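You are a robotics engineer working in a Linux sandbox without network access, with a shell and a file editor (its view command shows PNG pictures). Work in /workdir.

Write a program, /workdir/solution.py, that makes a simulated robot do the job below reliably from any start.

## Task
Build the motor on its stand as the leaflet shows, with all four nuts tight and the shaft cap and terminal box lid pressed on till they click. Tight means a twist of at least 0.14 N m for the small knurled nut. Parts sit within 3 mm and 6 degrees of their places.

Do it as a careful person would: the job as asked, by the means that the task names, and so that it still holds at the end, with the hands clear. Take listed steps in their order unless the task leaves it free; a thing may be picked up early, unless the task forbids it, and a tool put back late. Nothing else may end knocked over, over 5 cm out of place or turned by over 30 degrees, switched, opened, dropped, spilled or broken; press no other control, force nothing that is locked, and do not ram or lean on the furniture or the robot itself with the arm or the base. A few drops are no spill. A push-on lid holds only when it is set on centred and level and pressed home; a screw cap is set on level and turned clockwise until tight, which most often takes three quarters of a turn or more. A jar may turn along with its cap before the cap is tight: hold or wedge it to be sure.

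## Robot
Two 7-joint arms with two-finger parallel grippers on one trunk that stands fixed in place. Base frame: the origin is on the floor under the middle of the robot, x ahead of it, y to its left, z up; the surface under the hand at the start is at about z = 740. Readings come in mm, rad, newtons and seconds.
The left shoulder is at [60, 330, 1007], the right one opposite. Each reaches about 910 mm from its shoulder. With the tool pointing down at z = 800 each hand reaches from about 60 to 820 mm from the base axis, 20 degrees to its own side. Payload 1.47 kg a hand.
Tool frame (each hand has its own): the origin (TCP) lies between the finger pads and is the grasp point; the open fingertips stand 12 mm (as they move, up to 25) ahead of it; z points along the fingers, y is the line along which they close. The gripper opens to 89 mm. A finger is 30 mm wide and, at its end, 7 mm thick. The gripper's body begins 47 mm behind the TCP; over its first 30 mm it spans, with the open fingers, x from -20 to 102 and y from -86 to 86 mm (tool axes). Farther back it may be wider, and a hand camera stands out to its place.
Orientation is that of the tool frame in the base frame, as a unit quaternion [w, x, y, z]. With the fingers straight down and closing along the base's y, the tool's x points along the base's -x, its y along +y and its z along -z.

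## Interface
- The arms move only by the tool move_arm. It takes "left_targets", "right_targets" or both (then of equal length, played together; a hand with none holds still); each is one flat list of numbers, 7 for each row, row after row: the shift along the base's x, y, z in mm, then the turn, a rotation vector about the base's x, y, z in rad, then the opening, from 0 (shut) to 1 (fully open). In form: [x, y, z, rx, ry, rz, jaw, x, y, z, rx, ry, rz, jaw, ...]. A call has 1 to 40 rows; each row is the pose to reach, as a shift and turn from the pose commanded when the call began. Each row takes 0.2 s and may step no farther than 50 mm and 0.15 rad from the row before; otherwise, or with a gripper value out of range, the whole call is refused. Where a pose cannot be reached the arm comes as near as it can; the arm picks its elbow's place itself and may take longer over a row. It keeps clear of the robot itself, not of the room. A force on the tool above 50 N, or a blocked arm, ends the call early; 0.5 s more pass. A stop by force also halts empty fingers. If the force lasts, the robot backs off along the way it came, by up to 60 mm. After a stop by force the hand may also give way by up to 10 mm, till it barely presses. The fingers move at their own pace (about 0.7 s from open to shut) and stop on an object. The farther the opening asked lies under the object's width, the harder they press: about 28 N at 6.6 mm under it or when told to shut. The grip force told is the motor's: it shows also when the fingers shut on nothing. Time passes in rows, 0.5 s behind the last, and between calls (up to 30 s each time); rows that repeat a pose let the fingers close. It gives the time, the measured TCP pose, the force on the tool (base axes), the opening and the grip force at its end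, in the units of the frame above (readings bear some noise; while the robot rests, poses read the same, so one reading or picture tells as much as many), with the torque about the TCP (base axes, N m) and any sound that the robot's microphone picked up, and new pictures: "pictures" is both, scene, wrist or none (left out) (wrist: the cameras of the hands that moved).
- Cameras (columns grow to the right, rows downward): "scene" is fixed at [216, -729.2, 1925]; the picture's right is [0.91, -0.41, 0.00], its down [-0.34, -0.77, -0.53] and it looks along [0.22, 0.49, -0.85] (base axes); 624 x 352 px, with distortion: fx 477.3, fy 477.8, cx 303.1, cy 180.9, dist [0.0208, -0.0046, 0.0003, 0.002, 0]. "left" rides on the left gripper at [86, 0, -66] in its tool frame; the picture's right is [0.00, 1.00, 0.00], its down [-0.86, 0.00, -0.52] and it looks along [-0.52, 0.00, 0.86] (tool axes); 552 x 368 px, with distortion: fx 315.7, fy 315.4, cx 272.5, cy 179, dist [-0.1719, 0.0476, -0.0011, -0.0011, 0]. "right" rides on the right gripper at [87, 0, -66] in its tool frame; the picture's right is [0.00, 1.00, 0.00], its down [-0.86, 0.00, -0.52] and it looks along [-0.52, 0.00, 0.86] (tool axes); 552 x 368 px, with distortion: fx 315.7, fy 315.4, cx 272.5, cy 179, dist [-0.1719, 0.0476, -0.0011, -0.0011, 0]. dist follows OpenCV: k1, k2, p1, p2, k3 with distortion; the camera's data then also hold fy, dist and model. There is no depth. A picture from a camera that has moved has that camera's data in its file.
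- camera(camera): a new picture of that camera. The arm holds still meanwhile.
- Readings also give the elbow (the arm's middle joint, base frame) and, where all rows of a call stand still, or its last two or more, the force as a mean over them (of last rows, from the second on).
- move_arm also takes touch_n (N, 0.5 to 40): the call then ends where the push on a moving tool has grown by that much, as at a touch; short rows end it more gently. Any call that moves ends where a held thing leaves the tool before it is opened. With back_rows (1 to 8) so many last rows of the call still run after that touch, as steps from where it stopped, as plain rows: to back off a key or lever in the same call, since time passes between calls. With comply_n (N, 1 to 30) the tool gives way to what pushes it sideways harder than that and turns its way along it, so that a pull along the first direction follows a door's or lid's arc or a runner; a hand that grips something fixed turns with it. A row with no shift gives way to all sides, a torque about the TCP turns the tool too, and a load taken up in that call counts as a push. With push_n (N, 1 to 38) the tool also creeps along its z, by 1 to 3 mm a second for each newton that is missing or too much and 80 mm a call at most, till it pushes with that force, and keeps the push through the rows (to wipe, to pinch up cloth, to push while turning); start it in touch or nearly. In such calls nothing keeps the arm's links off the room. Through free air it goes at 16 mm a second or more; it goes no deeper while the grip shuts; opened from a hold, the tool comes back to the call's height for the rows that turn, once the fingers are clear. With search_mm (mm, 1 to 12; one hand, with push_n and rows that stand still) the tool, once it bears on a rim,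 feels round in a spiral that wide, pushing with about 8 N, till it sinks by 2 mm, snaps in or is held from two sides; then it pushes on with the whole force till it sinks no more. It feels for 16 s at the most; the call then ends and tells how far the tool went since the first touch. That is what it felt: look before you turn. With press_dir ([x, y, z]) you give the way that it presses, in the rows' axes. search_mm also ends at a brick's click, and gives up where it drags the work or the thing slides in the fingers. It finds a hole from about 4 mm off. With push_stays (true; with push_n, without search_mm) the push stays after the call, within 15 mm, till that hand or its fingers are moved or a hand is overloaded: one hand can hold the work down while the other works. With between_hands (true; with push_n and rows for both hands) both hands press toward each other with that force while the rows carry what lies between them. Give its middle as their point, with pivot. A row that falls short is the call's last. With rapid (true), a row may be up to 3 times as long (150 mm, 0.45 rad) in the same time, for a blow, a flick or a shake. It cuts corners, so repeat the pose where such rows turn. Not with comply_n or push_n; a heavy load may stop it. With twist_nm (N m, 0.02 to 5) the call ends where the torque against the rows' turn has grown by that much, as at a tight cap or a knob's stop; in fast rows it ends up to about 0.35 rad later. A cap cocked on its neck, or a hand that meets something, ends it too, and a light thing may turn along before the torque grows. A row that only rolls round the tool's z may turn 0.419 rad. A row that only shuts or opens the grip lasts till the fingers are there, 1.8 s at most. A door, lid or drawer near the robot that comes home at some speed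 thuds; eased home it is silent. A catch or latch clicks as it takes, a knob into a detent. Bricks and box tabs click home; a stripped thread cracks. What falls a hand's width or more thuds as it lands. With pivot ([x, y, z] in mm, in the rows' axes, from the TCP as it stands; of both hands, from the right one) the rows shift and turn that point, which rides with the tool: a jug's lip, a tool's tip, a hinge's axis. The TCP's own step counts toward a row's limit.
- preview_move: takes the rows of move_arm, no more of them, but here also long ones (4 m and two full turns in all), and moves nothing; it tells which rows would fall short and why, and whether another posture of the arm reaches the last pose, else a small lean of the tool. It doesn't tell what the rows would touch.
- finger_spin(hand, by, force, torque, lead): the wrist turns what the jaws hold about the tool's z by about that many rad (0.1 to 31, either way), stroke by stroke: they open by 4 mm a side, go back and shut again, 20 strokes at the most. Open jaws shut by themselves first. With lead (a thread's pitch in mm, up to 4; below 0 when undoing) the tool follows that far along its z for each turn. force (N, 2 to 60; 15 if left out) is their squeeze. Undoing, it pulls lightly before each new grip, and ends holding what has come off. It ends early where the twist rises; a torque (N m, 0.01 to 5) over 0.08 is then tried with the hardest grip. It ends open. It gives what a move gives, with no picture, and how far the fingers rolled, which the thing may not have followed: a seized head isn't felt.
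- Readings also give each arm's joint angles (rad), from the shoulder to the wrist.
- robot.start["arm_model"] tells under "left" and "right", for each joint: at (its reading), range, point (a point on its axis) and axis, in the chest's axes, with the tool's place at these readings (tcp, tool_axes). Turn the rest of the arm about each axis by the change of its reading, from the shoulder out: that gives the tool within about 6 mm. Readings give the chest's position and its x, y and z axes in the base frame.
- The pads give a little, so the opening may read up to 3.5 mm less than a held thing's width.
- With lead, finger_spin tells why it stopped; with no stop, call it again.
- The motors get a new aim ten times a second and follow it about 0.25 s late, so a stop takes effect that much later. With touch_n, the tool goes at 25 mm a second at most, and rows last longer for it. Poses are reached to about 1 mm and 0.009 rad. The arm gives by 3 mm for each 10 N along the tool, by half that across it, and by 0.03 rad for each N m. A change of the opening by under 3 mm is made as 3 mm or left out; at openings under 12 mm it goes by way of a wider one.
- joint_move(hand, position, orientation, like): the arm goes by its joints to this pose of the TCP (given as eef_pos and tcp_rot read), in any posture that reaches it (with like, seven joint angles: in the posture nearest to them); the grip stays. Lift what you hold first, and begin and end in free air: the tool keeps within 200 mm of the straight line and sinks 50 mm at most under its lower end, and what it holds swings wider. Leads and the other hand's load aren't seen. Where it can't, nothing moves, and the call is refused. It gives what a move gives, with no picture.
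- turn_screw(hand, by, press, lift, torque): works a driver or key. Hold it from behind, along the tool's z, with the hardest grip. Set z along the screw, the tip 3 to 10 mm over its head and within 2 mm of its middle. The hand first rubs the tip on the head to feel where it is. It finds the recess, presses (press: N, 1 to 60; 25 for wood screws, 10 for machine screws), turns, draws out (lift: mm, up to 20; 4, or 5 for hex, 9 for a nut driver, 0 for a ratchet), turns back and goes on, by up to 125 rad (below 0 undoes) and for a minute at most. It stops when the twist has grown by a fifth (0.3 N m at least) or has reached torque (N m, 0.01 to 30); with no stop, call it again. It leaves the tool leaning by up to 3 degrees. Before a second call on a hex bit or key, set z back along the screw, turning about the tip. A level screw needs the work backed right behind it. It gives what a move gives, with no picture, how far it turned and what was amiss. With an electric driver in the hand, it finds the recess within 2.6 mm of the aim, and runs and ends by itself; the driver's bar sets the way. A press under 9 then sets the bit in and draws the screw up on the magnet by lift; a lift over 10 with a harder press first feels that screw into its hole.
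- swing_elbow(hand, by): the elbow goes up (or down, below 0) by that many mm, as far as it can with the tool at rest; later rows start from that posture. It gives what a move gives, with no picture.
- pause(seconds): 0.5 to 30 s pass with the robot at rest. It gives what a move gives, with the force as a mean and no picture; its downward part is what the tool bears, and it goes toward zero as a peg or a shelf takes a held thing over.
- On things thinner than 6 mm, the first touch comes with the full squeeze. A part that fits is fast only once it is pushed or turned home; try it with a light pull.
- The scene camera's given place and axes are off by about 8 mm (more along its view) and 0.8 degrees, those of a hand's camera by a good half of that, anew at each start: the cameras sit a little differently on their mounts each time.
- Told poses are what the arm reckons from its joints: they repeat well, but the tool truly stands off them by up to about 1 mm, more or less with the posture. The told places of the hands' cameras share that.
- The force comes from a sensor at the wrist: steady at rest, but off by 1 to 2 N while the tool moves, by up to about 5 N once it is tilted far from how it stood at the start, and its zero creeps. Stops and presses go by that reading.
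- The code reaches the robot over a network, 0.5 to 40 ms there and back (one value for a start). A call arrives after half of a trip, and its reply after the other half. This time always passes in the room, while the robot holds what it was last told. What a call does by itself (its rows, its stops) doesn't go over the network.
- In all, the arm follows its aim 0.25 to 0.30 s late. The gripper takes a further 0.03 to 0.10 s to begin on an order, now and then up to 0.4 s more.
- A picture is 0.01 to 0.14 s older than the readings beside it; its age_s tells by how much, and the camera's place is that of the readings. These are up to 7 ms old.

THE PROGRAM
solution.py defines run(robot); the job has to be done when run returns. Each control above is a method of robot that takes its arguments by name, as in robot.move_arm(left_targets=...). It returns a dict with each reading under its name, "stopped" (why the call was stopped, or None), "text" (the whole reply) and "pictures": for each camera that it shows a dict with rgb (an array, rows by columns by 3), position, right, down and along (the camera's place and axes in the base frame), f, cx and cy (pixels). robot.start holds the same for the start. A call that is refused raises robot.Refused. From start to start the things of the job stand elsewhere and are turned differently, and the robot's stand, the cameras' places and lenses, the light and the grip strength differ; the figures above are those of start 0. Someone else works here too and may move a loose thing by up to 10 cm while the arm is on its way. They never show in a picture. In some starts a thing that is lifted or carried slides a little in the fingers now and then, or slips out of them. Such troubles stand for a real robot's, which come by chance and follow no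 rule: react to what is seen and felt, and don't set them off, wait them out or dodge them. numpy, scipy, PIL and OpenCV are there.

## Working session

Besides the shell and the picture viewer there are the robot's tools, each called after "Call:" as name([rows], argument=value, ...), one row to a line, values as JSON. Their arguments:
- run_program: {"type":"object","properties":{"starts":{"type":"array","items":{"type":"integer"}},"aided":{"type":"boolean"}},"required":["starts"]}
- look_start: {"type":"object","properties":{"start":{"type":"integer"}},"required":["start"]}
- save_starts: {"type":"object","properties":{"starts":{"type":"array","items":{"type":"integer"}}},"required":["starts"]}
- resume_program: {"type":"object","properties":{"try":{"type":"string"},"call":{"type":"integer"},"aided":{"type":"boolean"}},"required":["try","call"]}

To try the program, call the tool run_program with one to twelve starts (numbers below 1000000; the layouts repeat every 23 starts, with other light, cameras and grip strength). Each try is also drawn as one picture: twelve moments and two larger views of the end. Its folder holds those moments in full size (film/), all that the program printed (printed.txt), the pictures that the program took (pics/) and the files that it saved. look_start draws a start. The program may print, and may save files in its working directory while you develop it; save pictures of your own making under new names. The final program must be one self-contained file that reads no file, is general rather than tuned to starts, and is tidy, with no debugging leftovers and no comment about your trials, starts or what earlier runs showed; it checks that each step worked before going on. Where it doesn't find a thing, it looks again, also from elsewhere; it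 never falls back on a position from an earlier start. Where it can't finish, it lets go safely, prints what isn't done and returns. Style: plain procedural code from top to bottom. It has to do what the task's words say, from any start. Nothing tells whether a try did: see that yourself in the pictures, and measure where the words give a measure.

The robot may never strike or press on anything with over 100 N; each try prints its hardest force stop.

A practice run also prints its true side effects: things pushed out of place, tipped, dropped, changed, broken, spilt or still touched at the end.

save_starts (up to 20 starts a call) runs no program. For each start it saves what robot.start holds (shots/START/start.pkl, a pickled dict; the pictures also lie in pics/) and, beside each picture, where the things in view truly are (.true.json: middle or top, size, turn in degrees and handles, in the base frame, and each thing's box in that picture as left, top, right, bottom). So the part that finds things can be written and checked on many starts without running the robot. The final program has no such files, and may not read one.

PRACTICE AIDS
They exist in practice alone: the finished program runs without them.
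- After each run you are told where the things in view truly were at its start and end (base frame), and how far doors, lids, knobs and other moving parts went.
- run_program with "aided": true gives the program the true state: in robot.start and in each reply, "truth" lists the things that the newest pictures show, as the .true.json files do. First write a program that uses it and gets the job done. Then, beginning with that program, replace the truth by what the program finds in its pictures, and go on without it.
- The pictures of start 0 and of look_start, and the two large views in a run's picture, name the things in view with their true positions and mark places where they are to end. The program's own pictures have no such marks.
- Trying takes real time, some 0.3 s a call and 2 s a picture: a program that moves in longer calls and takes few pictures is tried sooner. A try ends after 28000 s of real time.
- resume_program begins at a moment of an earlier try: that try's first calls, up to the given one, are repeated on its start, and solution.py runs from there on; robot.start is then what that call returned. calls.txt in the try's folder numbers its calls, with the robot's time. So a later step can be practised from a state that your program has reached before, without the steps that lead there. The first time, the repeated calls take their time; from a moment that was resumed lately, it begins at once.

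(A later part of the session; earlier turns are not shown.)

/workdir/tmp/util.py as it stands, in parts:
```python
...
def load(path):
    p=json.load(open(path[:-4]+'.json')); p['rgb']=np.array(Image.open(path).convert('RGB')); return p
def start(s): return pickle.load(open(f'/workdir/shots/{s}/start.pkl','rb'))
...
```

```bash
cd /workdir; ls; ls src tmp runs; wc -l src/*; cat tmp/mk.sh; cat src/00_head.py src/10_geometry.py src/20_models.py
```

```text
__pycache__
pics
runs
shots
solution.py
src
start0
tmp
runs:
002_start1
004_start10
005_start10
006_start10
007_start10
008_start10
009_start10

src:
00_head.py
10_geometry.py
20_models.py
30_motion.py
40_vision.py
dev.py
p2.py
proto.py

tmp:
a.png
b.png
ba.py
base.py
c5
c6
edge.py
m0.png
m1.png
m2.png
mk.sh
mont.py
sheet.py
t1.py
t2.py
t3.py
t4.py
t5.py
util.py
x6.pkl
x7.pkl
   11 src/00_head.py
  119 src/10_geometry.py
   32 src/20_models.py
   76 src/30_motion.py
  153 src/40_vision.py
   31 src/dev.py
   13 src/p2.py
   72 src/proto.py
  507 total
#!/bin/bash
cd /workdir/src; cat "$@" > /workdir/solution.py; python3 -m py_compile /workdir/solution.py
"""Builds the fan motor on its stand in the order of the leaflet.

The hand cameras find the parts and are calibrated on the stand. Each part is measured
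where it lies, again in the fingers, set in by touch, and checked before the next one.
Lengths are in mm and angles in degrees; a part's frame has its origin under its middle.
"""
import cv2
import numpy as np
from scipy import ndimage
from scipy.spatial.transform import Rotation

# ---------------------------------------------------------------- geometry

def unit(v):
    return v / (np.linalg.norm(v, axis=-1, keepdims=True) + 1e-12)


def turn(vector):
    return Rotation.from_rotvec(vector).as_matrix()


def turn_vector(R):
    return Rotation.from_matrix(R).as_rotvec()


def rz(degrees):
    return turn([0, 0, np.radians(degrees)])


def heading(v):
    return np.degrees(np.arctan2(v[1], v[0]))


def wrap(angle, period=360.0):
    return (angle + period / 2) % period - period / 2


def lean_of(R):
    """Angle between a frame's z and the vertical, in degrees."""
    return np.degrees(np.arccos(np.clip(R[2, 2], -1, 1)))


def tool_axes(yaw, pitch):
    """Fingers down at pitch 0; a positive pitch swings them away from the camera's side."""
    return rz(yaw) @ turn([0, -np.radians(pitch), 0]) @ np.diag([-1.0, 1.0, -1.0])


def compose(a, b):
    """A pose is (place, axes). This is b, given in the frame a."""
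    return a[0] + a[1] @ b[0], a[1] @ b[1]


def invert(a):
    return -a[1].T @ a[0], a[1].T


def upright(x, y, z, yaw=0.0):
    return np.array([x, y, z], float), rz(yaw)


def tube(inner, outer, low, high, edges="tbis", x=0.0, y=0.0):
    """Solid of a model. Edges that show: top, bottom, inner top, sides."""
    return "tube", edges, (x, y, inner, outer, low, high)


def box(x0, x1, y0, y1, low, high, edges="tbs"):
    return "box", edges, (x0, x1, y0, y1, low, high)


def outline(model, eye):
    """Points and tangents along a model's edges, as seen from eye (model frame)."""
    points, tangents = [np.zeros((0, 3))], [np.zeros((0, 3))]

    def circle(x, y, r, z):
        a = np.linspace(0, 2 * np.pi, int(np.clip(4.5 * r, 20, 120)), endpoint=False)
        points.append(np.c_[x + r * np.cos(a), y + r * np.sin(a), z + 0 * a])
        tangents.append(np.c_[-np.sin(a), np.cos(a), 0 * a])

    def line(a, b):
        a, b = np.array(a), np.array(b)
        length = np.linalg.norm(b - a)
        end = min(2 / length, 0.33)
        t = np.linspace(end, 1 - end, int(np.clip(length / 1.6, 2, 70)))[:, None]
        points.append(a + (b - a) * t)
        tangents.append((b - a) / length + 0 * t)

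    for kind, edges, size in model:
        if kind == "tube":
            x, y, inner, outer, low, high = size
            for letter, r, z in (("t", outer, high), ("b", outer, low), ("i", inner, high)):
                if letter in edges and r > 0:
                    circle(x, y, r, z)
            if "s" in edges:
                toward = np.arctan2(eye[1] - y, eye[0] - x)
                side = np.arccos(min(1, outer / (np.hypot(eye[0] - x, eye[1] - y) + 1e-6)))
                for a in (toward - side, toward + side):
                    at = x + outer * np.cos(a), y + outer * np.sin(a)
                    line((*at, low), (*at, high))
        else:
            x0, x1, y0, y1, low, high = size
            corners = (x0, y0), (x1, y0), (x1, y1), (x0, y1)
            for a, b in zip(corners, corners[1:] + corners[:1]):
                for letter, one, two in (("t", (*a, high), (*b, high)), ("b", (*a, low), (*b, low)),
                                         ("s", (*a, low), (*a, high))):
                    if letter in edges:
                        line(one, two)
    return np.vstack(points), np.vstack(tangents)


def hidden(model, pose, points, eye, slack=0.15):
    """Which points a model at this pose hides from the eye (base frame)."""
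    start = (points - pose[0]) @ pose[1]
    way = (eye - pose[0]) @ pose[1] - start
    way[abs(way) < 1e-9] = 1e-9
    hit = np.zeros(len(points), bool)
    for kind, _, size in model:
        if kind == "tube":
            x, y, inner, outer, low, high = size
            a, b = (low - 0.01 - start[:, 2]) / way[:, 2], (high - slack - start[:, 2]) / way[:, 2]
            enter, leave = np.maximum(np.minimum(a, b), 0), np.minimum(np.maximum(a, b), 1)
            q, d = start[:, :2] - (x, y), way[:, :2]
            nearest = np.clip(-(q * d).sum(1) / (d * d).sum(1), enter, np.maximum(leave, enter))
            r = [np.linalg.norm(q + d * t[:, None], axis=1) for t in (nearest, enter, leave)]
            hit |= (leave > enter) & (r[0] < outer - slack) & ((np.maximum(r[1], r[2]) > inner + slack) | (inner == 0))
        else:
            a, b = (np.add(size[0::2], slack) - start) / way, (np.subtract(size[1::2], slack) - start) / way
            hit |= np.maximum(np.minimum(a, b).max(1), 0) < np.minimum(np.maximum(a, b).min(1), 1)
    return hit


# ---------------------------------------------------------------- the things of the job

TABLE = 740.0
STUDS = [(32.1, 32.1), (-32.1, -32.1), (32.1, -32.1), (-32.1, 32.1)]
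CUP_X, BOX_X = -69.25, 78.3

MODEL = {
    "stand": [box(-100, 100, -65, 65, 0, 11, "t"), box(-94.3, 104.2, -46.1, 46.1, 40.4, 48, "tb"),
              tube(15.15, 20, 48, 58, "ti"), tube(36.5, 41.05, 48, 64.1, "ti"),
              tube(15.25, 18.35, 48, 71.4, x=CUP_X), box(56, 100.6, -22.3, 22.3, 48, 76.2),
              box(57.8, 98.8, -20.5, 20.5, 76.1, 76.2, "t")]
             + [tube(0, 8, 48, 64.1, "t", x, y) for x, y in STUDS]
             + [tube(0, 2.7, 64.1, 117, "s", x, y) for x, y in STUDS],
    "washer": [tube(9.5, 14.4, 0, 2, "ti")],
    "washer rest": [box(-30, 30, -24, 24, 0, 8, "t"), box(-6.8, 6.8, -20, 20, 8, 18, "t")],
    "bearing": [tube(4.95, 15, 0, 8.9, "ti"), tube(7.7, 12.6, 8.89, 8.9, "ti")],
    "stator": [tube(22.5, 41.2, 12.3, 32.2, "tbs"), tube(23.8, 34.9, 32.2, 40, "ti"), tube(25, 33.5, 40, 43, ""),
               tube(25, 34, 0, 12.3, "")] + [tube(3.5, 9.05, 12.3, 32.2, "tbis", x, y) for x, y in STUDS],
    "rotor": [tube(0, 5, 0, 41, ""), tube(0, 21.4, 41, 67.3, "tbs"), tube(0, 6.85, 67.3, 76, "s"),
              tube(0, 4.9, 76, 106, "s"), tube(0, 4.05, 106, 145, "s")],
    "rotor holder": [box(-40.1, 40.1, -40.1, 40.1, 0, 50)],
    "spacer": [tube(5.55, 8.4, 0, 8, "tis")],
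    "shield": [tube(0, 40.9, 0, 25, "tbs"), tube(5.5, 19.25, 25, 35.3)]
              + [tube(3.45, 9, 0, 24.8, "tbis", x, y) for x, y in STUDS],
    "nut": [tube(3, 10.3, 10.3, 21), tube(0, 5.35, 0, 10.3, "")],
    "seal": [tube(5, 10.35, 0, 8)],
    "fan": [tube(0, 39.5, 0, 3, "t"), tube(4, 10.9, 3, 24.2, "tis")],
    "cap": [tube(0, 9, 0, 13.3, "tbs"), tube(0, 7.4, 13.3, 15, "t")],
    "lid": [box(-22.6, 22.6, -22.6, 22.6, 6, 15.5), box(-20, 20, -20, 20, 0, 6, "")],
    "capacitor": [tube(0, 15.1, 0, 55.2, "tbs"), tube(0, 15.1, 36.2, 46, "tb"), tube(0, 7, 55.2, 63, "")],
}
```

```bash
cd /workdir; cat src/30_motion.py src/40_vision.py
```

```text
# ---------------------------------------------------------------- moving the hands

FULL_GAP = 88.8
SIDE = {"left": 1, "right": -1}
CAMERA_PLACE = np.array([86.45, 0.0, -66.3])
CAMERA_AXES = Rotation.from_matrix([[0, -0.856, -0.517], [1, 0, 0], [0, -0.517, 0.856]]).as_matrix()

state = {}
hands = {}


class Trouble(Exception):
    """A step didn't work out."""


def tip_reach(gap):
    """How far the fingertips stand ahead of the TCP: they swing on 55 mm links."""
    return np.sqrt(55.0 ** 2 - (gap / 2 - 9.0) ** 2) - 30.0


def read(reply):
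    """Takes over a reply's readings. The told aim is kept unless the hand has left it."""
    for name, hand in hands.items():
        if name + "_eef_pos" not in reply:
            continue
        w, x, y, z = reply[name + "_tcp_rot"]
        hand["R"] = Rotation.from_quat([x, y, z, w]).as_matrix()
        hand["told"] = np.array(reply[name + "_eef_pos"], float)
        hand["p"] = hand["told"] + hand["offset"]
        hand["gap"] = reply[name + "_finger_gap"]
        hand["force"] = np.array(reply[name + "_force"], float)
        hand["joints"] = np.array(reply[name + "_joint angles"], float)
        hand["elbow"] = np.array(reply[name + "_elbow"], float)
        if np.linalg.norm(turn_vector(hand["R"] @ hand["aim"].T)) > 0.014:
            hand["aim"] = hand["R"]
            hand["yaw"] += wrap(heading(-hand["R"][:, 0]) - hand["yaw"])
            hand["pitch"] = np.degrees(np.arcsin(-hand["R"][2, 0]))
    return reply


def call(control, **arguments):
    return read(getattr(state["robot"], control)(**arguments))


def move(name, way=(), gap=None, step=40.0, rest=0, **options):
    """Moves through the poses (place, yaw, pitch) of way; rest rows stand still at the end."""
    hand = hands[name]
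    if gap is not None:
        hand["jaw"] = float(np.clip(gap / FULL_GAP, 0, 1))
    poses, last = [], np.r_[hand["p"], hand["yaw"], hand["pitch"]]
    for place, yaw, pitch in way:
        goal = np.r_[hand["p"] + np.round(place - hand["p"]), yaw, pitch]
        count = max(np.linalg.norm((goal - last)[:3]) / step, np.linalg.norm((goal - last)[3:]) / 7.5, 1)
        poses += list(np.linspace(last, goal, int(np.ceil(count)) + 1)[1:])
        last = goal
    poses += [last] * (rest if way else max(rest, 1))
    origin = hand["p"]
    while poses:
        count = min(40, sum(abs(pose[3] - hand["yaw"]) + abs(pose[4] - hand["pitch"]) < 170 for pose in poses[:40]))
        batch, poses = poses[:count], poses[count:]
        rows = [np.r_[pose[:3] - origin, turn_vector(tool_axes(*pose[3:]) @ hand["aim"].T) * bool(way), hand["jaw"]]
                for pose in batch]
        origin = batch[-1][:3]
        if way:
            hand.update(yaw=batch[-1][3], pitch=batch[-1][4], aim=tool_axes(*batch[-1][3:]))
        reply = call("move_arm", **{name + "_targets": np.concatenate(rows).tolist()}, **options)
        if reply["stopped"] or np.linalg.norm(hand["p"] - origin) > 25:
            break
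    return reply


def shift(name, by, **options):
    hand = hands[name]
    return move(name, [(hand["p"] + by, hand["yaw"], hand["pitch"])], **options)


# ---------------------------------------------------------------- pictures and model fitting

def make_view(picture, name):
    """A picture with its camera; a hand camera's view also holds the pose of the tool."""
    axes = Rotation.from_matrix(np.transpose([picture[key] for key in ("right", "down", "along")])).as_matrix()
    view = dict(name=name, told=(np.array(picture["position"], float), axes), rgb=picture["rgb"],
                image=cv2.GaussianBlur(picture["rgb"].astype(np.float32), (0, 0), 0.6),
                lens=np.array([picture["f"], picture.get("fy", picture["f"]), picture["cx"], picture["cy"]]),
                dist=np.array(picture.get("dist", np.zeros(5)), float))
    if name in hands:
        hand = hands[name]
        view.update(tool=compose(view["told"], invert((CAMERA_PLACE, CAMERA_AXES))), gap=hand["gap"])
        hand["offset"] = view["tool"][0] - hand["told"]
        hand["p"] = view["tool"][0]
    return view


def snap(name):
    return make_view(state["robot"].camera(camera=name)["pictures"][name], name)


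def camera_of(view):
    if view["name"] not in hands:
        return view["told"]
    return compose(view["told"], hands[view["name"]]["mount"])


def project(view, points):
    """Pixels of points; those out of sight get far-off pixels."""
    place, axes = camera_of(view)
    c = (points - place) @ axes
    depth = np.maximum(c[..., 2], 1e-3)
    x, y = c[..., 0] / depth, c[..., 1] / depth
    r = np.minimum(x * x + y * y, 2.0)
    k1, k2, p1, p2, k3 = view["dist"]
    g = 1 + r * (k1 + r * (k2 + r * k3))
    xy = np.stack([x * g + 2 * p1 * x * y + p2 * (r + 2 * x * x), y * g + p1 * (r + 2 * y * y) + 2 * p2 * x * y], -1)
    return np.clip(xy * view["lens"][:2] + view["lens"][2:], -3000, 3000)


def in_picture(view, pixels, border=3):
    height, width = view["rgb"].shape[:2]
    return ((pixels >= border) & (pixels < (width - border - 1, height - border - 1))).all(-1)


def sample(image, pixels):
    grid = pixels.reshape(len(pixels), -1, 2).astype(np.float32)
    found = cv2.remap(image, grid, None, cv2.INTER_LINEAR, borderMode=cv2.BORDER_REPLICATE)
    return found.reshape(pixels.shape[:-1] + image.shape[2:])


def finger_model(gap, margin=0.0):
    tip, inner = tip_reach(gap), gap / 2 - margin
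    solids = []
    for width, low, high in ((7, -70, tip), (15, -70, tip - 17), (32, -70, tip - 38)):
        for a, b in ((inner, inner + width + 2 * margin), (-inner - width - 2 * margin, -inner)):
            solids.append(box(-16 - margin, 16 + margin, a, b, low, high + margin, ""))
    return solids


def edges_in(view, model, pose, others=()):
    """The model's edge points that the view shows, with their pixels and picture normals."""
    eye = camera_of(view)[0]
    points, tangents = outline(model, (eye - pose[0]) @ pose[1])
    points, tangents = points @ pose[1].T + pose[0], tangents @ pose[1].T
    pixels = project(view, points)
    shown = in_picture(view, pixels) & ~hidden(model, pose, points, eye)
    for other, other_pose in others:
        shown &= ~hidden(other, other_pose, points, eye)
    if "tool" in view:
        shown &= ~hidden(finger_model(view["gap"], 1.2), view["tool"], points, eye)
    along = unit(project(view, points[shown] + 0.1 * tangents[shown]) - pixels[shown])
    return points[shown], pixels[shown], along[:, ::-1] * (1, -1)


def edge_profiles(view, pixels, normals, reach):
    """Colour change along each normal, in half pixels from -reach to reach."""
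    steps = np.arange(-reach - 0.5, reach + 0.51, 0.5)
    line = pixels[:, None] + normals[:, None] * steps[:, None]
    side = 0.8 * (normals[:, ::-1] * (1, -1))[:, None]
    colours = (sample(view["image"], line + side) + sample(view["image"], line - side)) / 2
    return steps[1:-1], np.linalg.norm(colours[:, 2:] - colours[:, :-2], axis=2)


def match_edges(view, points, pixels, normals, reach):
    """For each edge point: how far off the picture's edge lies, its weight, and pixels per mm."""
    steps, change = edge_profiles(view, pixels, normals, reach + 0.5)
    peak = (change[:, 1:-1] >= change[:, :-2]) & (change[:, 1:-1] > change[:, 2:])
    merit = np.sqrt(change[:, 1:-1]) * peak * np.exp(-(steps[1:-1] / reach) ** 2)
    best, row = merit.argmax(1) + 1, np.arange(len(points))
    a, b, c = change[row, best - 1], change[row, best], change[row, best + 1]
    off = steps[best] + np.clip(0.25 * (a - c) / np.minimum(a - 2 * b + c, -1e-6), -0.25, 0.25)
    weight = np.clip((b - 2.5) / 10, 0, 1) * (merit.max(1) > 0)
    slope = np.stack([((project(view, points + 0.1 * e) - pixels) * normals).sum(1) * 10 for e in np.eye(3)], 1)
    return off, weight, slope


def robust_step(jacobian, off, weight, reach, drift):
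    """Least squares with outliers weighted down; each unknown has a prior of 1 about -drift."""
    step = np.zeros(jacobian.shape[1])
    for _ in range(8):
        w = weight / (1 + ((off - jacobian @ step) / (reach / 4)) ** 2)
        step = np.linalg.solve(jacobian.T @ (jacobian * w[:, None]) + 2 * np.eye(len(step)),
                               jacobian.T @ (w * off) - 2 * drift)
    return step


def fit(views, model, pose, spread, others=(), frame=np.eye(3), pivot=0.0, reaches=(4, 3, 2, 2, 1.5)):
    """Moves a model onto the edges in the views. spread: how far it may be off, in mm along and
    degrees about the axes of frame. Gives the pose and the share of its edges that were found."""
    spread = np.r_[spread[:3], np.radians(spread[3:])]
    drift, share = np.zeros(6), 0.0
    for reach in reaches:
        centre = pose[0] + pivot * pose[1][:, 2]
        rows = []
        for view in views:
            points, pixels, normals = edges_in(view, model, pose, others)
            if len(points):
                off, weight, slope = match_edges(view, points, pixels, normals, reach)
                rows.append(np.c_[slope @ frame, np.cross(points - centre, slope) @ frame, off, weight])
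        if sum(map(len, rows)) < 12:
            return pose, 0.0
        rows = np.vstack(rows)
        step = robust_step(rows[:, :6] * spread, rows[:, 6], rows[:, 7], reach, drift)
        drift += step
        share = np.mean(rows[:, 7] * (abs(rows[:, 6] - rows[:, :6] @ (step * spread)) < 0.8))
        R = turn(frame @ (step * spread)[3:])
        pose = centre + R @ (pose[0] - centre) + frame @ (step * spread)[:3], R @ pose[1]
    return pose, share


def calibrate(name, views, stand, reaches=(8, 6, 4, 3, 2, 2, 1.5)):
    """Fits how a hand's camera sits on its mount, and the stand's pose with it."""
    hand = hands[name]
    spread = np.r_[5, 5, 5, np.radians([0.6, 0.6, 0.6]), 10, 10, 0.05, np.radians(5)]
    drift = np.r_[hand["mount"][0], turn_vector(hand["mount"][1]), 0, 0, 0, 0] / spread
    for reach in reaches:
        rows = []
        for view in views:
            eye, axes = camera_of(view)
            points, pixels, normals = edges_in(view, MODEL["stand"], stand)
            off, weight, slope = match_edges(view, points, pixels, normals, reach)
            rows.append(np.c_[-slope @ view["told"][1], -np.cross(points - eye, slope) @ axes, slope,
                              np.cross(points - stand[0], slope)[:, 2], off, weight])
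        rows = np.vstack(rows)
        step = robust_step(rows[:, :10] * spread, rows[:, 10], rows[:, 11], reach, drift)
        drift += step
        step *= spread
        hand["mount"] = hand["mount"][0] + step[:3], hand["mount"][1] @ turn(step[3:6])
        stand = stand[0] + step[6:9], turn([0, 0, step[9]]) @ stand[1]
    return stand, np.mean(rows[:, 11] * (abs(rows[:, 10]) < 0.8))
```

```bash
cd /workdir; cat src/dev.py src/proto.py src/p2.py
```

```text
# ---- development helpers
import pickle, os, time
np.set_printoptions(suppress=True, precision=2, linewidth=160)
CALLS=[0]; TRUTH={}
class Wrap:
    def __init__(s, robot): s.r=robot; s.start=robot.start; s.Refused=robot.Refused
    def __getattr__(s, k):
        f=getattr(s.r,k)
        def g(**kw):
            r=f(**kw); CALLS[0]+=1
            if r.get('truth'): TRUTH['now']=r['truth']
            state['last']=r
            return r
        return g
def extra(r):
    keep=[l for l in r['text'].split('\n') if not any(k in l for k in('_eef_pos','_tcp_rot','_joint angles','_elbow','chest','_force:','_ft_torque','_finger_gap','joints allow','time_s','mean force','stopped in row'))]
    return ' | '.join(keep)
def note(tag,name,r=None):
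    h=hands[name]; r=r or state['last']
    print(f"[{CALLS[0]}] {tag}: p {h['p']} tipz {h['p'][2]-tip_reach(h['gap'])-TABLE:.1f} yaw {h['yaw']:.0f} gap {h['gap']} F {h['force']} T {r.get(name+'_ft_torque')} stop {(r['stopped'] or '')[:22]} {extra(r)}",flush=True)
def overlay(tag,view,items,sc=3,pad=12):
    im=cv2.resize(view['rgb'][:,:,::-1],None,fx=sc,fy=sc,interpolation=cv2.INTER_CUBIC);U=[]
    for k,(model,pose,others) in enumerate(items):
        u=edges_in(view,model,pose,others)[1];U.append(u)
        for q in u: cv2.circle(im,tuple(int(t) for t in ((q+.5)*sc-.5)*16),9,[(0,255,255),(255,0,255),(0,255,0)][k%3],-1,cv2.LINE_AA,4)
    os.makedirs('dbg',exist_ok=True);cv2.imwrite(f'dbg/{CALLS[0]:04d}_{tag}.jpg',im[::-1,::-1])
def checkpoint(tag):
    pickle.dump(dict(hands=hands,state={k:v for k,v in state.items() if k not in('robot','last')},calls=CALLS[0]),open(f'ck_{tag}.pkl','wb'))
    print('CHECKPOINT',tag,CALLS[0],flush=True)
def restore(path):
    d=pickle.load(open(path,'rb'));hands.update(d['hands']);state.update(d['state']);CALLS[0]=d['calls']
NAMES={'motor flange stand':'stand','preload washer':'washer','ball bearing':'bearing','fan motor stator':'stator','cage rotor':'rotor','brass spacer':'spacer','rear end shield':'shield','shaft seal':'seal','cooling fan':'fan','run capacitor':'capacitor','small knurled nut':'nut','terminal box lid':'lid','shaft cap':'cap'}
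def mv(name,way=(),**k): return move(name,way,pictures='none',**k)
def travel(name,p,yaw,pitch=0,z=1000,**k):
    h=hands[name];z=max(z,p[2]);return mv(name,[(np.r_[h['p'][:2],max(z,h['p'][2])],h['yaw'],h['pitch']),(np.r_[p[:2],z],yaw,pitch),(p,yaw,pitch)],**k)
def view_pose(target,dist,yaw,pitch):
    R=tool_axes(yaw,pitch);return np.array(target)-R@(CAMERA_PLACE+CAMERA_AXES[:,2]*dist),yaw,pitch
def park(name): travel(name,np.array([380,SIDE[name]*430.,1050]),SIDE[name]*60)
def truth(kind):
    T=[t for t in TRUTH.get('now',[]) if NAMES.get(t['name'])==kind]
    S=state['stand']
    for t in T:
        loc=(np.array(t['centre'])-S[0])@S[1]
        if abs(loc[0])<130 and abs(loc[1])<90: print('   truth',kind,'in stand frame',loc,'z',np.array(t['foot_top_z'])-740,'tilt',t['tilt'],'yaw',round(t['yaw']-heading(S[1][:,0]),1))
def setup(robot):
    for n in SIDE: hands[n]=dict(offset=np.zeros(3),aim=tool_axes(0,0),yaw=0.,pitch=0.,jaw=1.,mount=(np.zeros(3),np.eye(3)))
    read(robot.start)
    state['things']=[dict(kind=NAMES[t['name']],pose=upright(*t['centre'][:2],t['foot_top_z'][0],t['yaw'])) for t in robot.start['truth'] if t['name'] in NAMES]
    state['things'].append(dict(kind='lid',pose=upright(602,-62,740,-75)))
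    S=state['things'][0]['pose'];S=(S[0]-S[1][:,0]*2.1,S[1]);state['placed']=[]
    for n,o in(('right','left'),('left','right')):
        park(o);V=[]
        for k,(yaw,pitch) in enumerate(((10,-20),(90,0),(180,0),(270,0))):
            w=view_pose(S[0]+[0,0,55],210,SIDE[n]*yaw,pitch)
            if k==0: travel(n,*w,rest=2)
            else: mv(n,[w],rest=2)
            V.append(snap(n))
        S,q=calibrate(n,V,S);print(n,S[0],heading(S[1][:,0]),q,hands[n]['mount'][0],np.degrees(turn_vector(hands[n]['mount'][1])),hands[n]['joints'])
    state['stand']=S
def pick(name,kind,width,tipz,yaw,index=0,spare=8,squeeze=None):
    th=[t for t in state['things'] if t['kind']==kind][index];pose=th['pose'];h=hands[name]
    top=max(s[2][5] for s in MODEL[kind])
    p=pose[0]+[0,0,top+30+tip_reach(88)]
    travel(name,p,yaw,gap=88.8,rest=2);v=snap(name)
    sym=kind in('stator','shield','lid')
    T=min((t for t in TRUTH['now'] if NAMES.get(t['name'])==kind),key=lambda t:np.linalg.norm(t['centre']-pose[0]))
    if np.linalg.norm((T['centre']-pose[0])[:2])>4:
        th['pose']=upright(*T['centre'][:2],T['foot_top_z'][0],T['yaw']);print('moved',T);return pick(name,kind,width,tipz,yaw,index,spare,squeeze)
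    pose,q=fit([v],MODEL[kind],pose,[3,3,0,0,0,3*sym],reaches=(6,5,4,3,2,1.5));print(kind,'at',pose[0],'was',th['pose'][0],'q',round(q,2));overlay(kind+'_lie',v,[(MODEL[kind],pose,())])
    if sym: yaw+=wrap(heading(pose[1][:,0])-yaw,90)
    p=pose[0]+[0,0,tipz+tip_reach(width)]
    mv(name,[(np.r_[p[:2],h['p'][2]],yaw,0)],gap=min(88.8,width+spare),rest=1)
    mv(name,[(p,yaw,0)],touch_n=6);note('down',name)
    mv(name,gap=0 if squeeze is None else width-squeeze,rest=2);note('grip',name)
    h['held']=compose(invert((h['p'],h['R'])),pose);h['kind']=kind
    if kind=='rotor': shift(name,[0,0,50],pictures='none',step=10)
    return pose
def blockers():
    return [(MODEL[k],compose(state['stand'],p)) for k,p in state['placed']]
def hover(name,goal,z,yaw,spread=(1.5,.5,1.5,0,2,0),fitshaft=False):
    h=hands[name];kind=h['kind'];S=state['stand']
    def tcp(z):
        R=tool_axes(yaw,0);return compose(state['stand'],upright(*goal,z))[0]-R@h['held'][0]
    travel(name,tcp(z),yaw,z=max(960,TABLE+195+h['held'][0][2]),rest=2);v=snap(name)
    p0=compose(v['tool'],h['held'])
    pose,q=fit([v],MODEL[kind],p0,spread,frame=v['tool'][1],pivot=h['held'][0][2]-20)
    held=compose(invert(v['tool']),pose)
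    oth=blockers()+[(MODEL[kind],pose)]
    S,qs=fit([v],MODEL['stand'],S,[1,1,0,0,0,.5],oth)
    print(kind,'held',held[0],'was',h['held'][0],'lean',round(lean_of(pose[1]),2),'q',round(q,2),'stand',S[0],round(heading(S[1][:,0]),2),round(qs,2))
    overlay(kind+'_hover',v,[(MODEL[kind],pose,()),(MODEL['stand'],S,oth)])
    h['held']=held;state['stand']=S
    if kind in('stator','shield','lid'): yaw+=wrap(heading(S[1][:,0])-heading(pose[1][:,0]),90)
    p=tcp(z)
    if fitshaft:
        tip,q=fit([v],[tube(0,4.05,106,145,'s'),tube(0,3,145,146,'t')],compose(S,upright(0,0,state['rotor_z'])),[1.5,1.5,0,0,0,0],[(MODEL[kind],pose)])
        print('shaft',(tip[0]-S[0])@S[1],q);overlay(kind+'_shaft',v,[(MODEL['rotor'],tip,())]);p=p+np.r_[(tip[0]-S[0])[:2],0]
    mv(name,[(p,yaw,0)],rest=1);print('  residual',h['p']-p)
def bottom(name): h=hands[name];return round(compose((h['p'],h['R']),h['held'])[0][2]-TABLE,1)
def lower(name,z,touch=5,**k):
    r=shift(name,[0,0,z-bottom(name)],pictures='none',touch_n=touch,step=4,**k);note(f'lower part z {bottom(name)}',name);return r
def release(name,spare=6,up=60):
    h=hands[name];mv(name,gap=min(88.8,h['gap']+spare),rest=2);note('open',name);shift(name,[0,0,up],pictures='none',rest=2,step=20);v=snap(name);truth(h['kind'])
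def run(robot):
    state['robot']=Wrap(robot);restore('/workdir/runs/007_start10/ck_bearing.pkl')
    hands['right']['mount']=(np.array([1.41,7.58,0.88]),turn([0.0001,0.0012,0.0024]))
    L='left';Rr='right'
    pick(L,'stator',82,15,96);hover(L,(0,0),125,89,spread=(1.5,.5,1.5,0,2,2));lower(L,48,touch=8);release(L,up=70);state['placed'].append(('stator',upright(0,0,52)));checkpoint('stator')
    pick(L,'rotor',8,115,60);hover(L,(0,0),103,89,spread=(1,.5,.1,0,0,0));lower(L,10,touch=8);release(L,up=60);state['rotor_z']=17;state['placed'].append(('rotor',upright(0,0,17)));checkpoint('rotor')
    pick(L,'spacer',17,1.5,60);hover(L,(0,0),178,89,fitshaft=True);lower(L,110,touch=4);release(L,up=70);checkpoint('spacer')
    pick(L,'bearing',30,2,60,1);hover(L,(0,0),178,89,fitshaft=True);lower(L,104,touch=4);release(L,up=70);checkpoint('bearing2')
    park(L)
    pick(Rr,'shield',38.5,27,-30);hover(Rr,(0,0),172,-91,spread=(1.5,.5,1.5,0,2,2));lower(Rr,78,touch=8);release(Rr,up=70);state['placed'].append(('shield',upright(0,0,84)));checkpoint('shield')
    pick(Rr,'nut',20.6,13,-30,1);hover(Rr,STUDS[1],130,-46);lower(Rr,100,touch=4);checkpoint('nut_on')
    for k in range(3):
        r=call('finger_spin',hand=Rr,by=12,lead=1.0,torque=0.2);note('spin',Rr);print(r['text'][-700:] if k==0 else '',[k for k in r if 'left' not in k]);snap(Rr);truth('nut')
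```

```bash
cd /workdir; tail -30 runs/009_start10/printed.txt | cut -c1-400; tail -12 runs/009_start10/calls.txt | cut -c1-200; ls runs/009_start10; python3 - <<'E'
import pickle
d=pickle.load(open('shots/10/start.pkl','rb'))
print(d.keys())
import json
for t in json.load(open('shots/10/pics/000_scene.true.json')) if True else []: print(t)
E
```

```text
  residual [0.4  0.5  0.01]
[118] lower part z 115.6: p [448.04  21.04 894.38] tipz 129.4 yaw -46 gap 20.0 F [0.  0.1 1. ] T [0.0, 0.08, 0.01] stop stopped in row 6 (righ 
CHECKPOINT nut_on 118
[119] spin: p [445.94  22.64 891.98] tipz 127.4 yaw -194 gap 31.2 F [ 0.  -0.2 -0.1] T [0.03, 0.01, 0.01] stop  fingers rolled: 12.008 | strokes: 5
left_mean force: [-0.45, 0.07, 0.45]
left_ft_torque: [-0.03, -0.05, 0.0]
left_finger_gap: 35.1
left_gripper_force: 0.1
left_joint angles: [2.293, 0.553, -2.723, 2.262, 0.22, 1.395, -2.62]
left_elbow: [0.9, 231.0, 1282.1]
right_eef_pos: [446.7, 21.6, 891.9]
right_tcp_rot: [-0.005, 0.992, -0.124, -0.001]
right_force: [0.0, -0.2, -0.1]
right_mean force: [0.11, -0.11, -0.41]
right_ft_torque: [0.03, 0.01, 0.01]
right_finger_gap: 31.2
right_gripper_force: 0.0
right_joint angles: [1.538, 0.375, -0.883, 1.941, 0.356, 0.981, 0.737]
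right_elbow: [105.0, -193.1, 1266.9]
chest position: [-0.0, -0.2, 1007.1]
chest axes: [[1.0, 0.0, 0.0], [0.0, 1.0, 0.0], [0.0, 0.0, 1.0]]
fingers rolled: 12.008
strokes: 5 ['stopped', 'text', 'time_s', 'right_eef_pos', 'right_tcp_rot', 'right_force', 'right_mean force', 'right_ft_torque', 'right_finger_gap', 'right_gripper_force', 'right_joint angles', 'right_elbow', 'chest position', 'chest axes', 'fingers rolled', 'strokes', 'truth', 'pictures']
   truth nut in stand frame [-31.59 -32.6  123.01] z [112. 133.] tilt 0 yaw 77.1
[121] spin: p [448.01  20.9  890.26] tipz 125.7 yaw -161 gap 31.2 F [-0.1  0.3  0.1] T [-0.05, 0.0, 0.0] stop  fingers rolled: 12.008 | strokes: 6
 ['stopped', 'text', 'time_s', 'right_eef_pos', 'right_tcp_rot', 'right_force', 'right_mean force', 'right_ft_torque', 'right_finger_gap', 'right_gripper_force', 'right_joint angles', 'right_elbow', 'chest position', 'chest axes', 'fingers rolled', 'strokes', 'truth', 'pictures']
   truth nut in stand frame [-31.59 -32.6  121.01] z [110. 131.] tilt 0 yaw 110.1
[123] spin: p [449.63  22.37 887.94] tipz 123.3 yaw -309 gap 31.2 F [ 0.3 -0.2  0.2] T [0.03, 0.05, 0.01] stop  fingers rolled: 12.008 | strokes: 5
 ['stopped', 'text', 'time_s', 'right_eef_pos', 'right_tcp_rot', 'right_force', 'right_mean force', 'right_ft_torque', 'right_finger_gap', 'right_gripper_force', 'right_joint angles', 'right_elbow', 'chest position', 'chest axes', 'fingers rolled', 'strokes', 'truth', 'pictures']
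   truth nut in stand frame [-31.59 -32.6  119.01] z [108. 129.] tilt 0 yaw 142.1
113 200.7 s move_arm
114 201.9 s move_arm
115 206.0 s move_arm
116 206.0 s camera
117 207.1 s move_arm
118 208.8 s move_arm
119 247.4 s finger_spin
120 247.4 s camera
121 296.0 s finger_spin
122 296.0 s camera
123 336.0 s finger_spin
124 336.0 s camera
calls.txt
ck_bearing2.pkl
ck_nut_on.pkl
ck_rotor.pkl
ck_shield.pkl
ck_spacer.pkl
ck_stator.pkl
dbg
film
film.png
pics
printed.txt
solution.py
dict_keys(['stopped', 'text', 'time_s', 'left_eef_pos', 'left_tcp_rot', 'left_force', 'left_ft_torque', 'left_finger_gap', 'left_gripper_force', 'left_joint angles', 'left_elbow', 'right_eef_pos', 'right_tcp_rot', 'right_force', 'right_ft_torque', 'right_finger_gap', 'right_gripper_force', 'right_joint angles', 'right_elbow', 'chest position', 'chest axes', 'pictures', 'arm_model'])
time_s
things
```

View /workdir/start0/pics/000_scene.png

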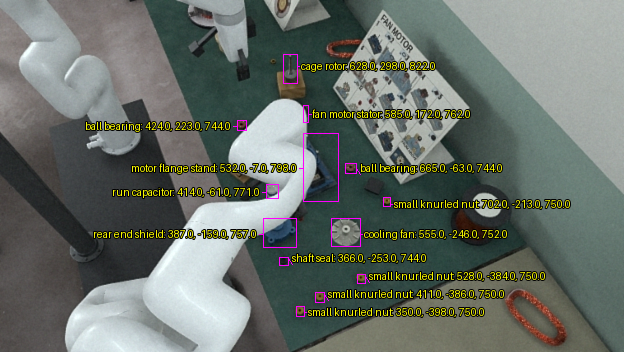

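```bash
cd /workdir; python3 - <<'E'
import json,glob
seen={}
for f in sorted(glob.glob('shots/10/pics/*.true.json')):
    for t in json.load(open(f))['things']:
        k=(t['name'],tuple(t['centre']))
        if k not in seen: seen[k]=1; print({a:b for a,b in t.items() if a!='box'})
E
ls shots/10/pics; cat tmp/sheet.py; cat tmp/util.py
```

```text
{'name': 'motor flange stand', 'centre': [479.0, -13.0, 798.0], 'size': [204.0, 130.0, 117.0], 'yaw': -91.0, 'tilt': 0, 'foot_top_z': [740.0, 857.0]}
{'name': 'preload washer', 'centre': [311.0, 98.0, 759.0], 'size': [29.0, 28.0, 2.0], 'yaw': -81.0, 'tilt': 0, 'foot_top_z': [758.0, 760.0]}
{'name': 'ball bearing', 'centre': [341.0, 280.0, 744.0], 'size': [30.0, 30.0, 9.0], 'yaw': -140.0, 'tilt': 0, 'foot_top_z': [740.0, 749.0]}
{'name': 'fan motor stator', 'centre': [468.0, 342.0, 762.0], 'size': [82.0, 82.0, 44.0], 'yaw': -82.0, 'tilt': 0, 'foot_top_z': [740.0, 784.0]}
{'name': 'cage rotor', 'centre': [521.0, 184.0, 822.0], 'size': [43.0, 43.0, 146.0], 'yaw': -110.0, 'tilt': 0, 'foot_top_z': [749.0, 895.0]}
{'name': 'brass spacer', 'centre': [318.0, 186.0, 744.0], 'size': [17.0, 17.0, 8.0], 'yaw': -53.0, 'tilt': 0, 'foot_top_z': [740.0, 748.0]}
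{'name': 'ball bearing', 'centre': [378.0, 203.0, 744.0], 'size': [30.0, 30.0, 9.0], 'yaw': -46.0, 'tilt': 0, 'foot_top_z': [740.0, 749.0]}
{'name': 'rear end shield', 'centre': [331.0, -19.0, 757.0], 'size': [82.0, 82.0, 35.0], 'yaw': -28.0, 'tilt': 0, 'foot_top_z': [740.0, 775.0]}
{'name': 'shaft seal', 'centre': [414.0, -262.0, 744.0], 'size': [21.0, 21.0, 8.0], 'yaw': 68.0, 'tilt': 0, 'foot_top_z': [740.0, 748.0]}
{'name': 'cooling fan', 'centre': [587.0, -203.0, 752.0], 'size': [80.0, 76.0, 24.0], 'yaw': -108.0, 'tilt': 0, 'foot_top_z': [740.0, 764.0]}
{'name': 'run capacitor', 'centre': [661.0, 280.0, 771.0], 'size': [30.0, 30.0, 63.0], 'yaw': -110.0, 'tilt': 0, 'foot_top_z': [740.0, 803.0]}
{'name': 'small knurled nut', 'centre': [619.0, 39.0, 750.0], 'size': [21.0, 20.0, 21.0], 'yaw': 8.0, 'tilt': 0, 'foot_top_z': [740.0, 761.0]}
{'name': 'small knurled nut', 'centre': [442.0, -316.0, 750.0], 'size': [21.0, 20.0, 21.0], 'yaw': -29.0, 'tilt': 0, 'foot_top_z': [740.0, 761.0]}
{'name': 'small knurled nut', 'centre': [547.0, -317.0, 750.0], 'size': [21.0, 20.0, 21.0], 'yaw': 54.0, 'tilt': 0, 'foot_top_z': [740.0, 761.0]}
{'name': 'small knurled nut', 'centre': [372.0, -198.0, 750.0], 'size': [21.0, 20.0, 21.0], 'yaw': -138.0, 'tilt': 0, 'foot_top_z': [740.0, 761.0]}
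{'name': 'shaft cap', 'centre': [559.0, -420.0, 747.0], 'size': [18.0, 18.0, 15.0], 'yaw': -39.0, 'tilt': 0, 'foot_top_z': [740.0, 755.0]}
000_left.json
000_left.png
000_left.true.json
000_right.json
000_right.png
000_right.true.json
000_scene.json
000_scene.png
000_scene.true.json
import sys,cv2,numpy as np,os
# sheet.py out cols scale files...
out,cols,sc=sys.argv[1],int(sys.argv[2]),float(sys.argv[3])
ims=[]
for f in sys.argv[4:]:
    im=cv2.imread(f)
    if 'scene' not in f and os.environ.get('ROT','1')=='1': im=im[::-1,::-1].copy()
    im=cv2.resize(im,(int(552*sc),int(368*sc)),interpolation=cv2.INTER_CUBIC if sc>1 else cv2.INTER_AREA)
    cv2.putText(im,os.path.basename(f)[:-4],(3,14),0,0.5,(0,255,255),1)
    ims.append(im)
while len(ims)%cols: ims.append(np.zeros_like(ims[0]))
cv2.imwrite(out,np.vstack([np.hstack(ims[i:i+cols]) for i in range(0,len(ims),cols)]))
import pickle,numpy as np,cv2,json
from PIL import Image
def KD(p):
    return np.array([[p['f'],0,p['cx']],[0,p['fy'],p['cy']],[0,0,1.]]),np.array(p['dist'],float)
def Rc(p): return np.array([p['right'],p['down'],p['along']],float)
def ray(p,uv):
    K,D=KD(p); n=cv2.undistortPoints(np.array(uv,float).reshape(-1,1,2),K,D).reshape(-1,2)
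    d=np.c_[n,np.ones(len(n))]@Rc(p); return d/np.linalg.norm(d,axis=1,keepdims=True)
def onz(p,uv,z):
    d=ray(p,uv); o=np.array(p['position']); return o+d*((z-o[2])/d[:,2:3])
def proj(p,X):
    K,D=KD(p); c=(np.array(X,float).reshape(-1,3)-p['position'])@Rc(p).T
    return cv2.projectPoints(c,np.zeros(3),np.zeros(3),K,D)[0].reshape(-1,2)
def load(path):
    p=json.load(open(path[:-4]+'.json')); p['rgb']=np.array(Image.open(path).convert('RGB')); return p
def start(s): return pickle.load(open(f'/workdir/shots/{s}/start.pkl','rb'))
def tri(ps,uvs):
    A=np.zeros((3,3));b=np.zeros(3)
    for p,uv in zip(ps,uvs):
        d=ray(p,uv)[0];M=np.eye(3)-np.outer(d,d);A+=M;b+=M@np.array(p['position'])
    return np.linalg.solve(A,b)
```

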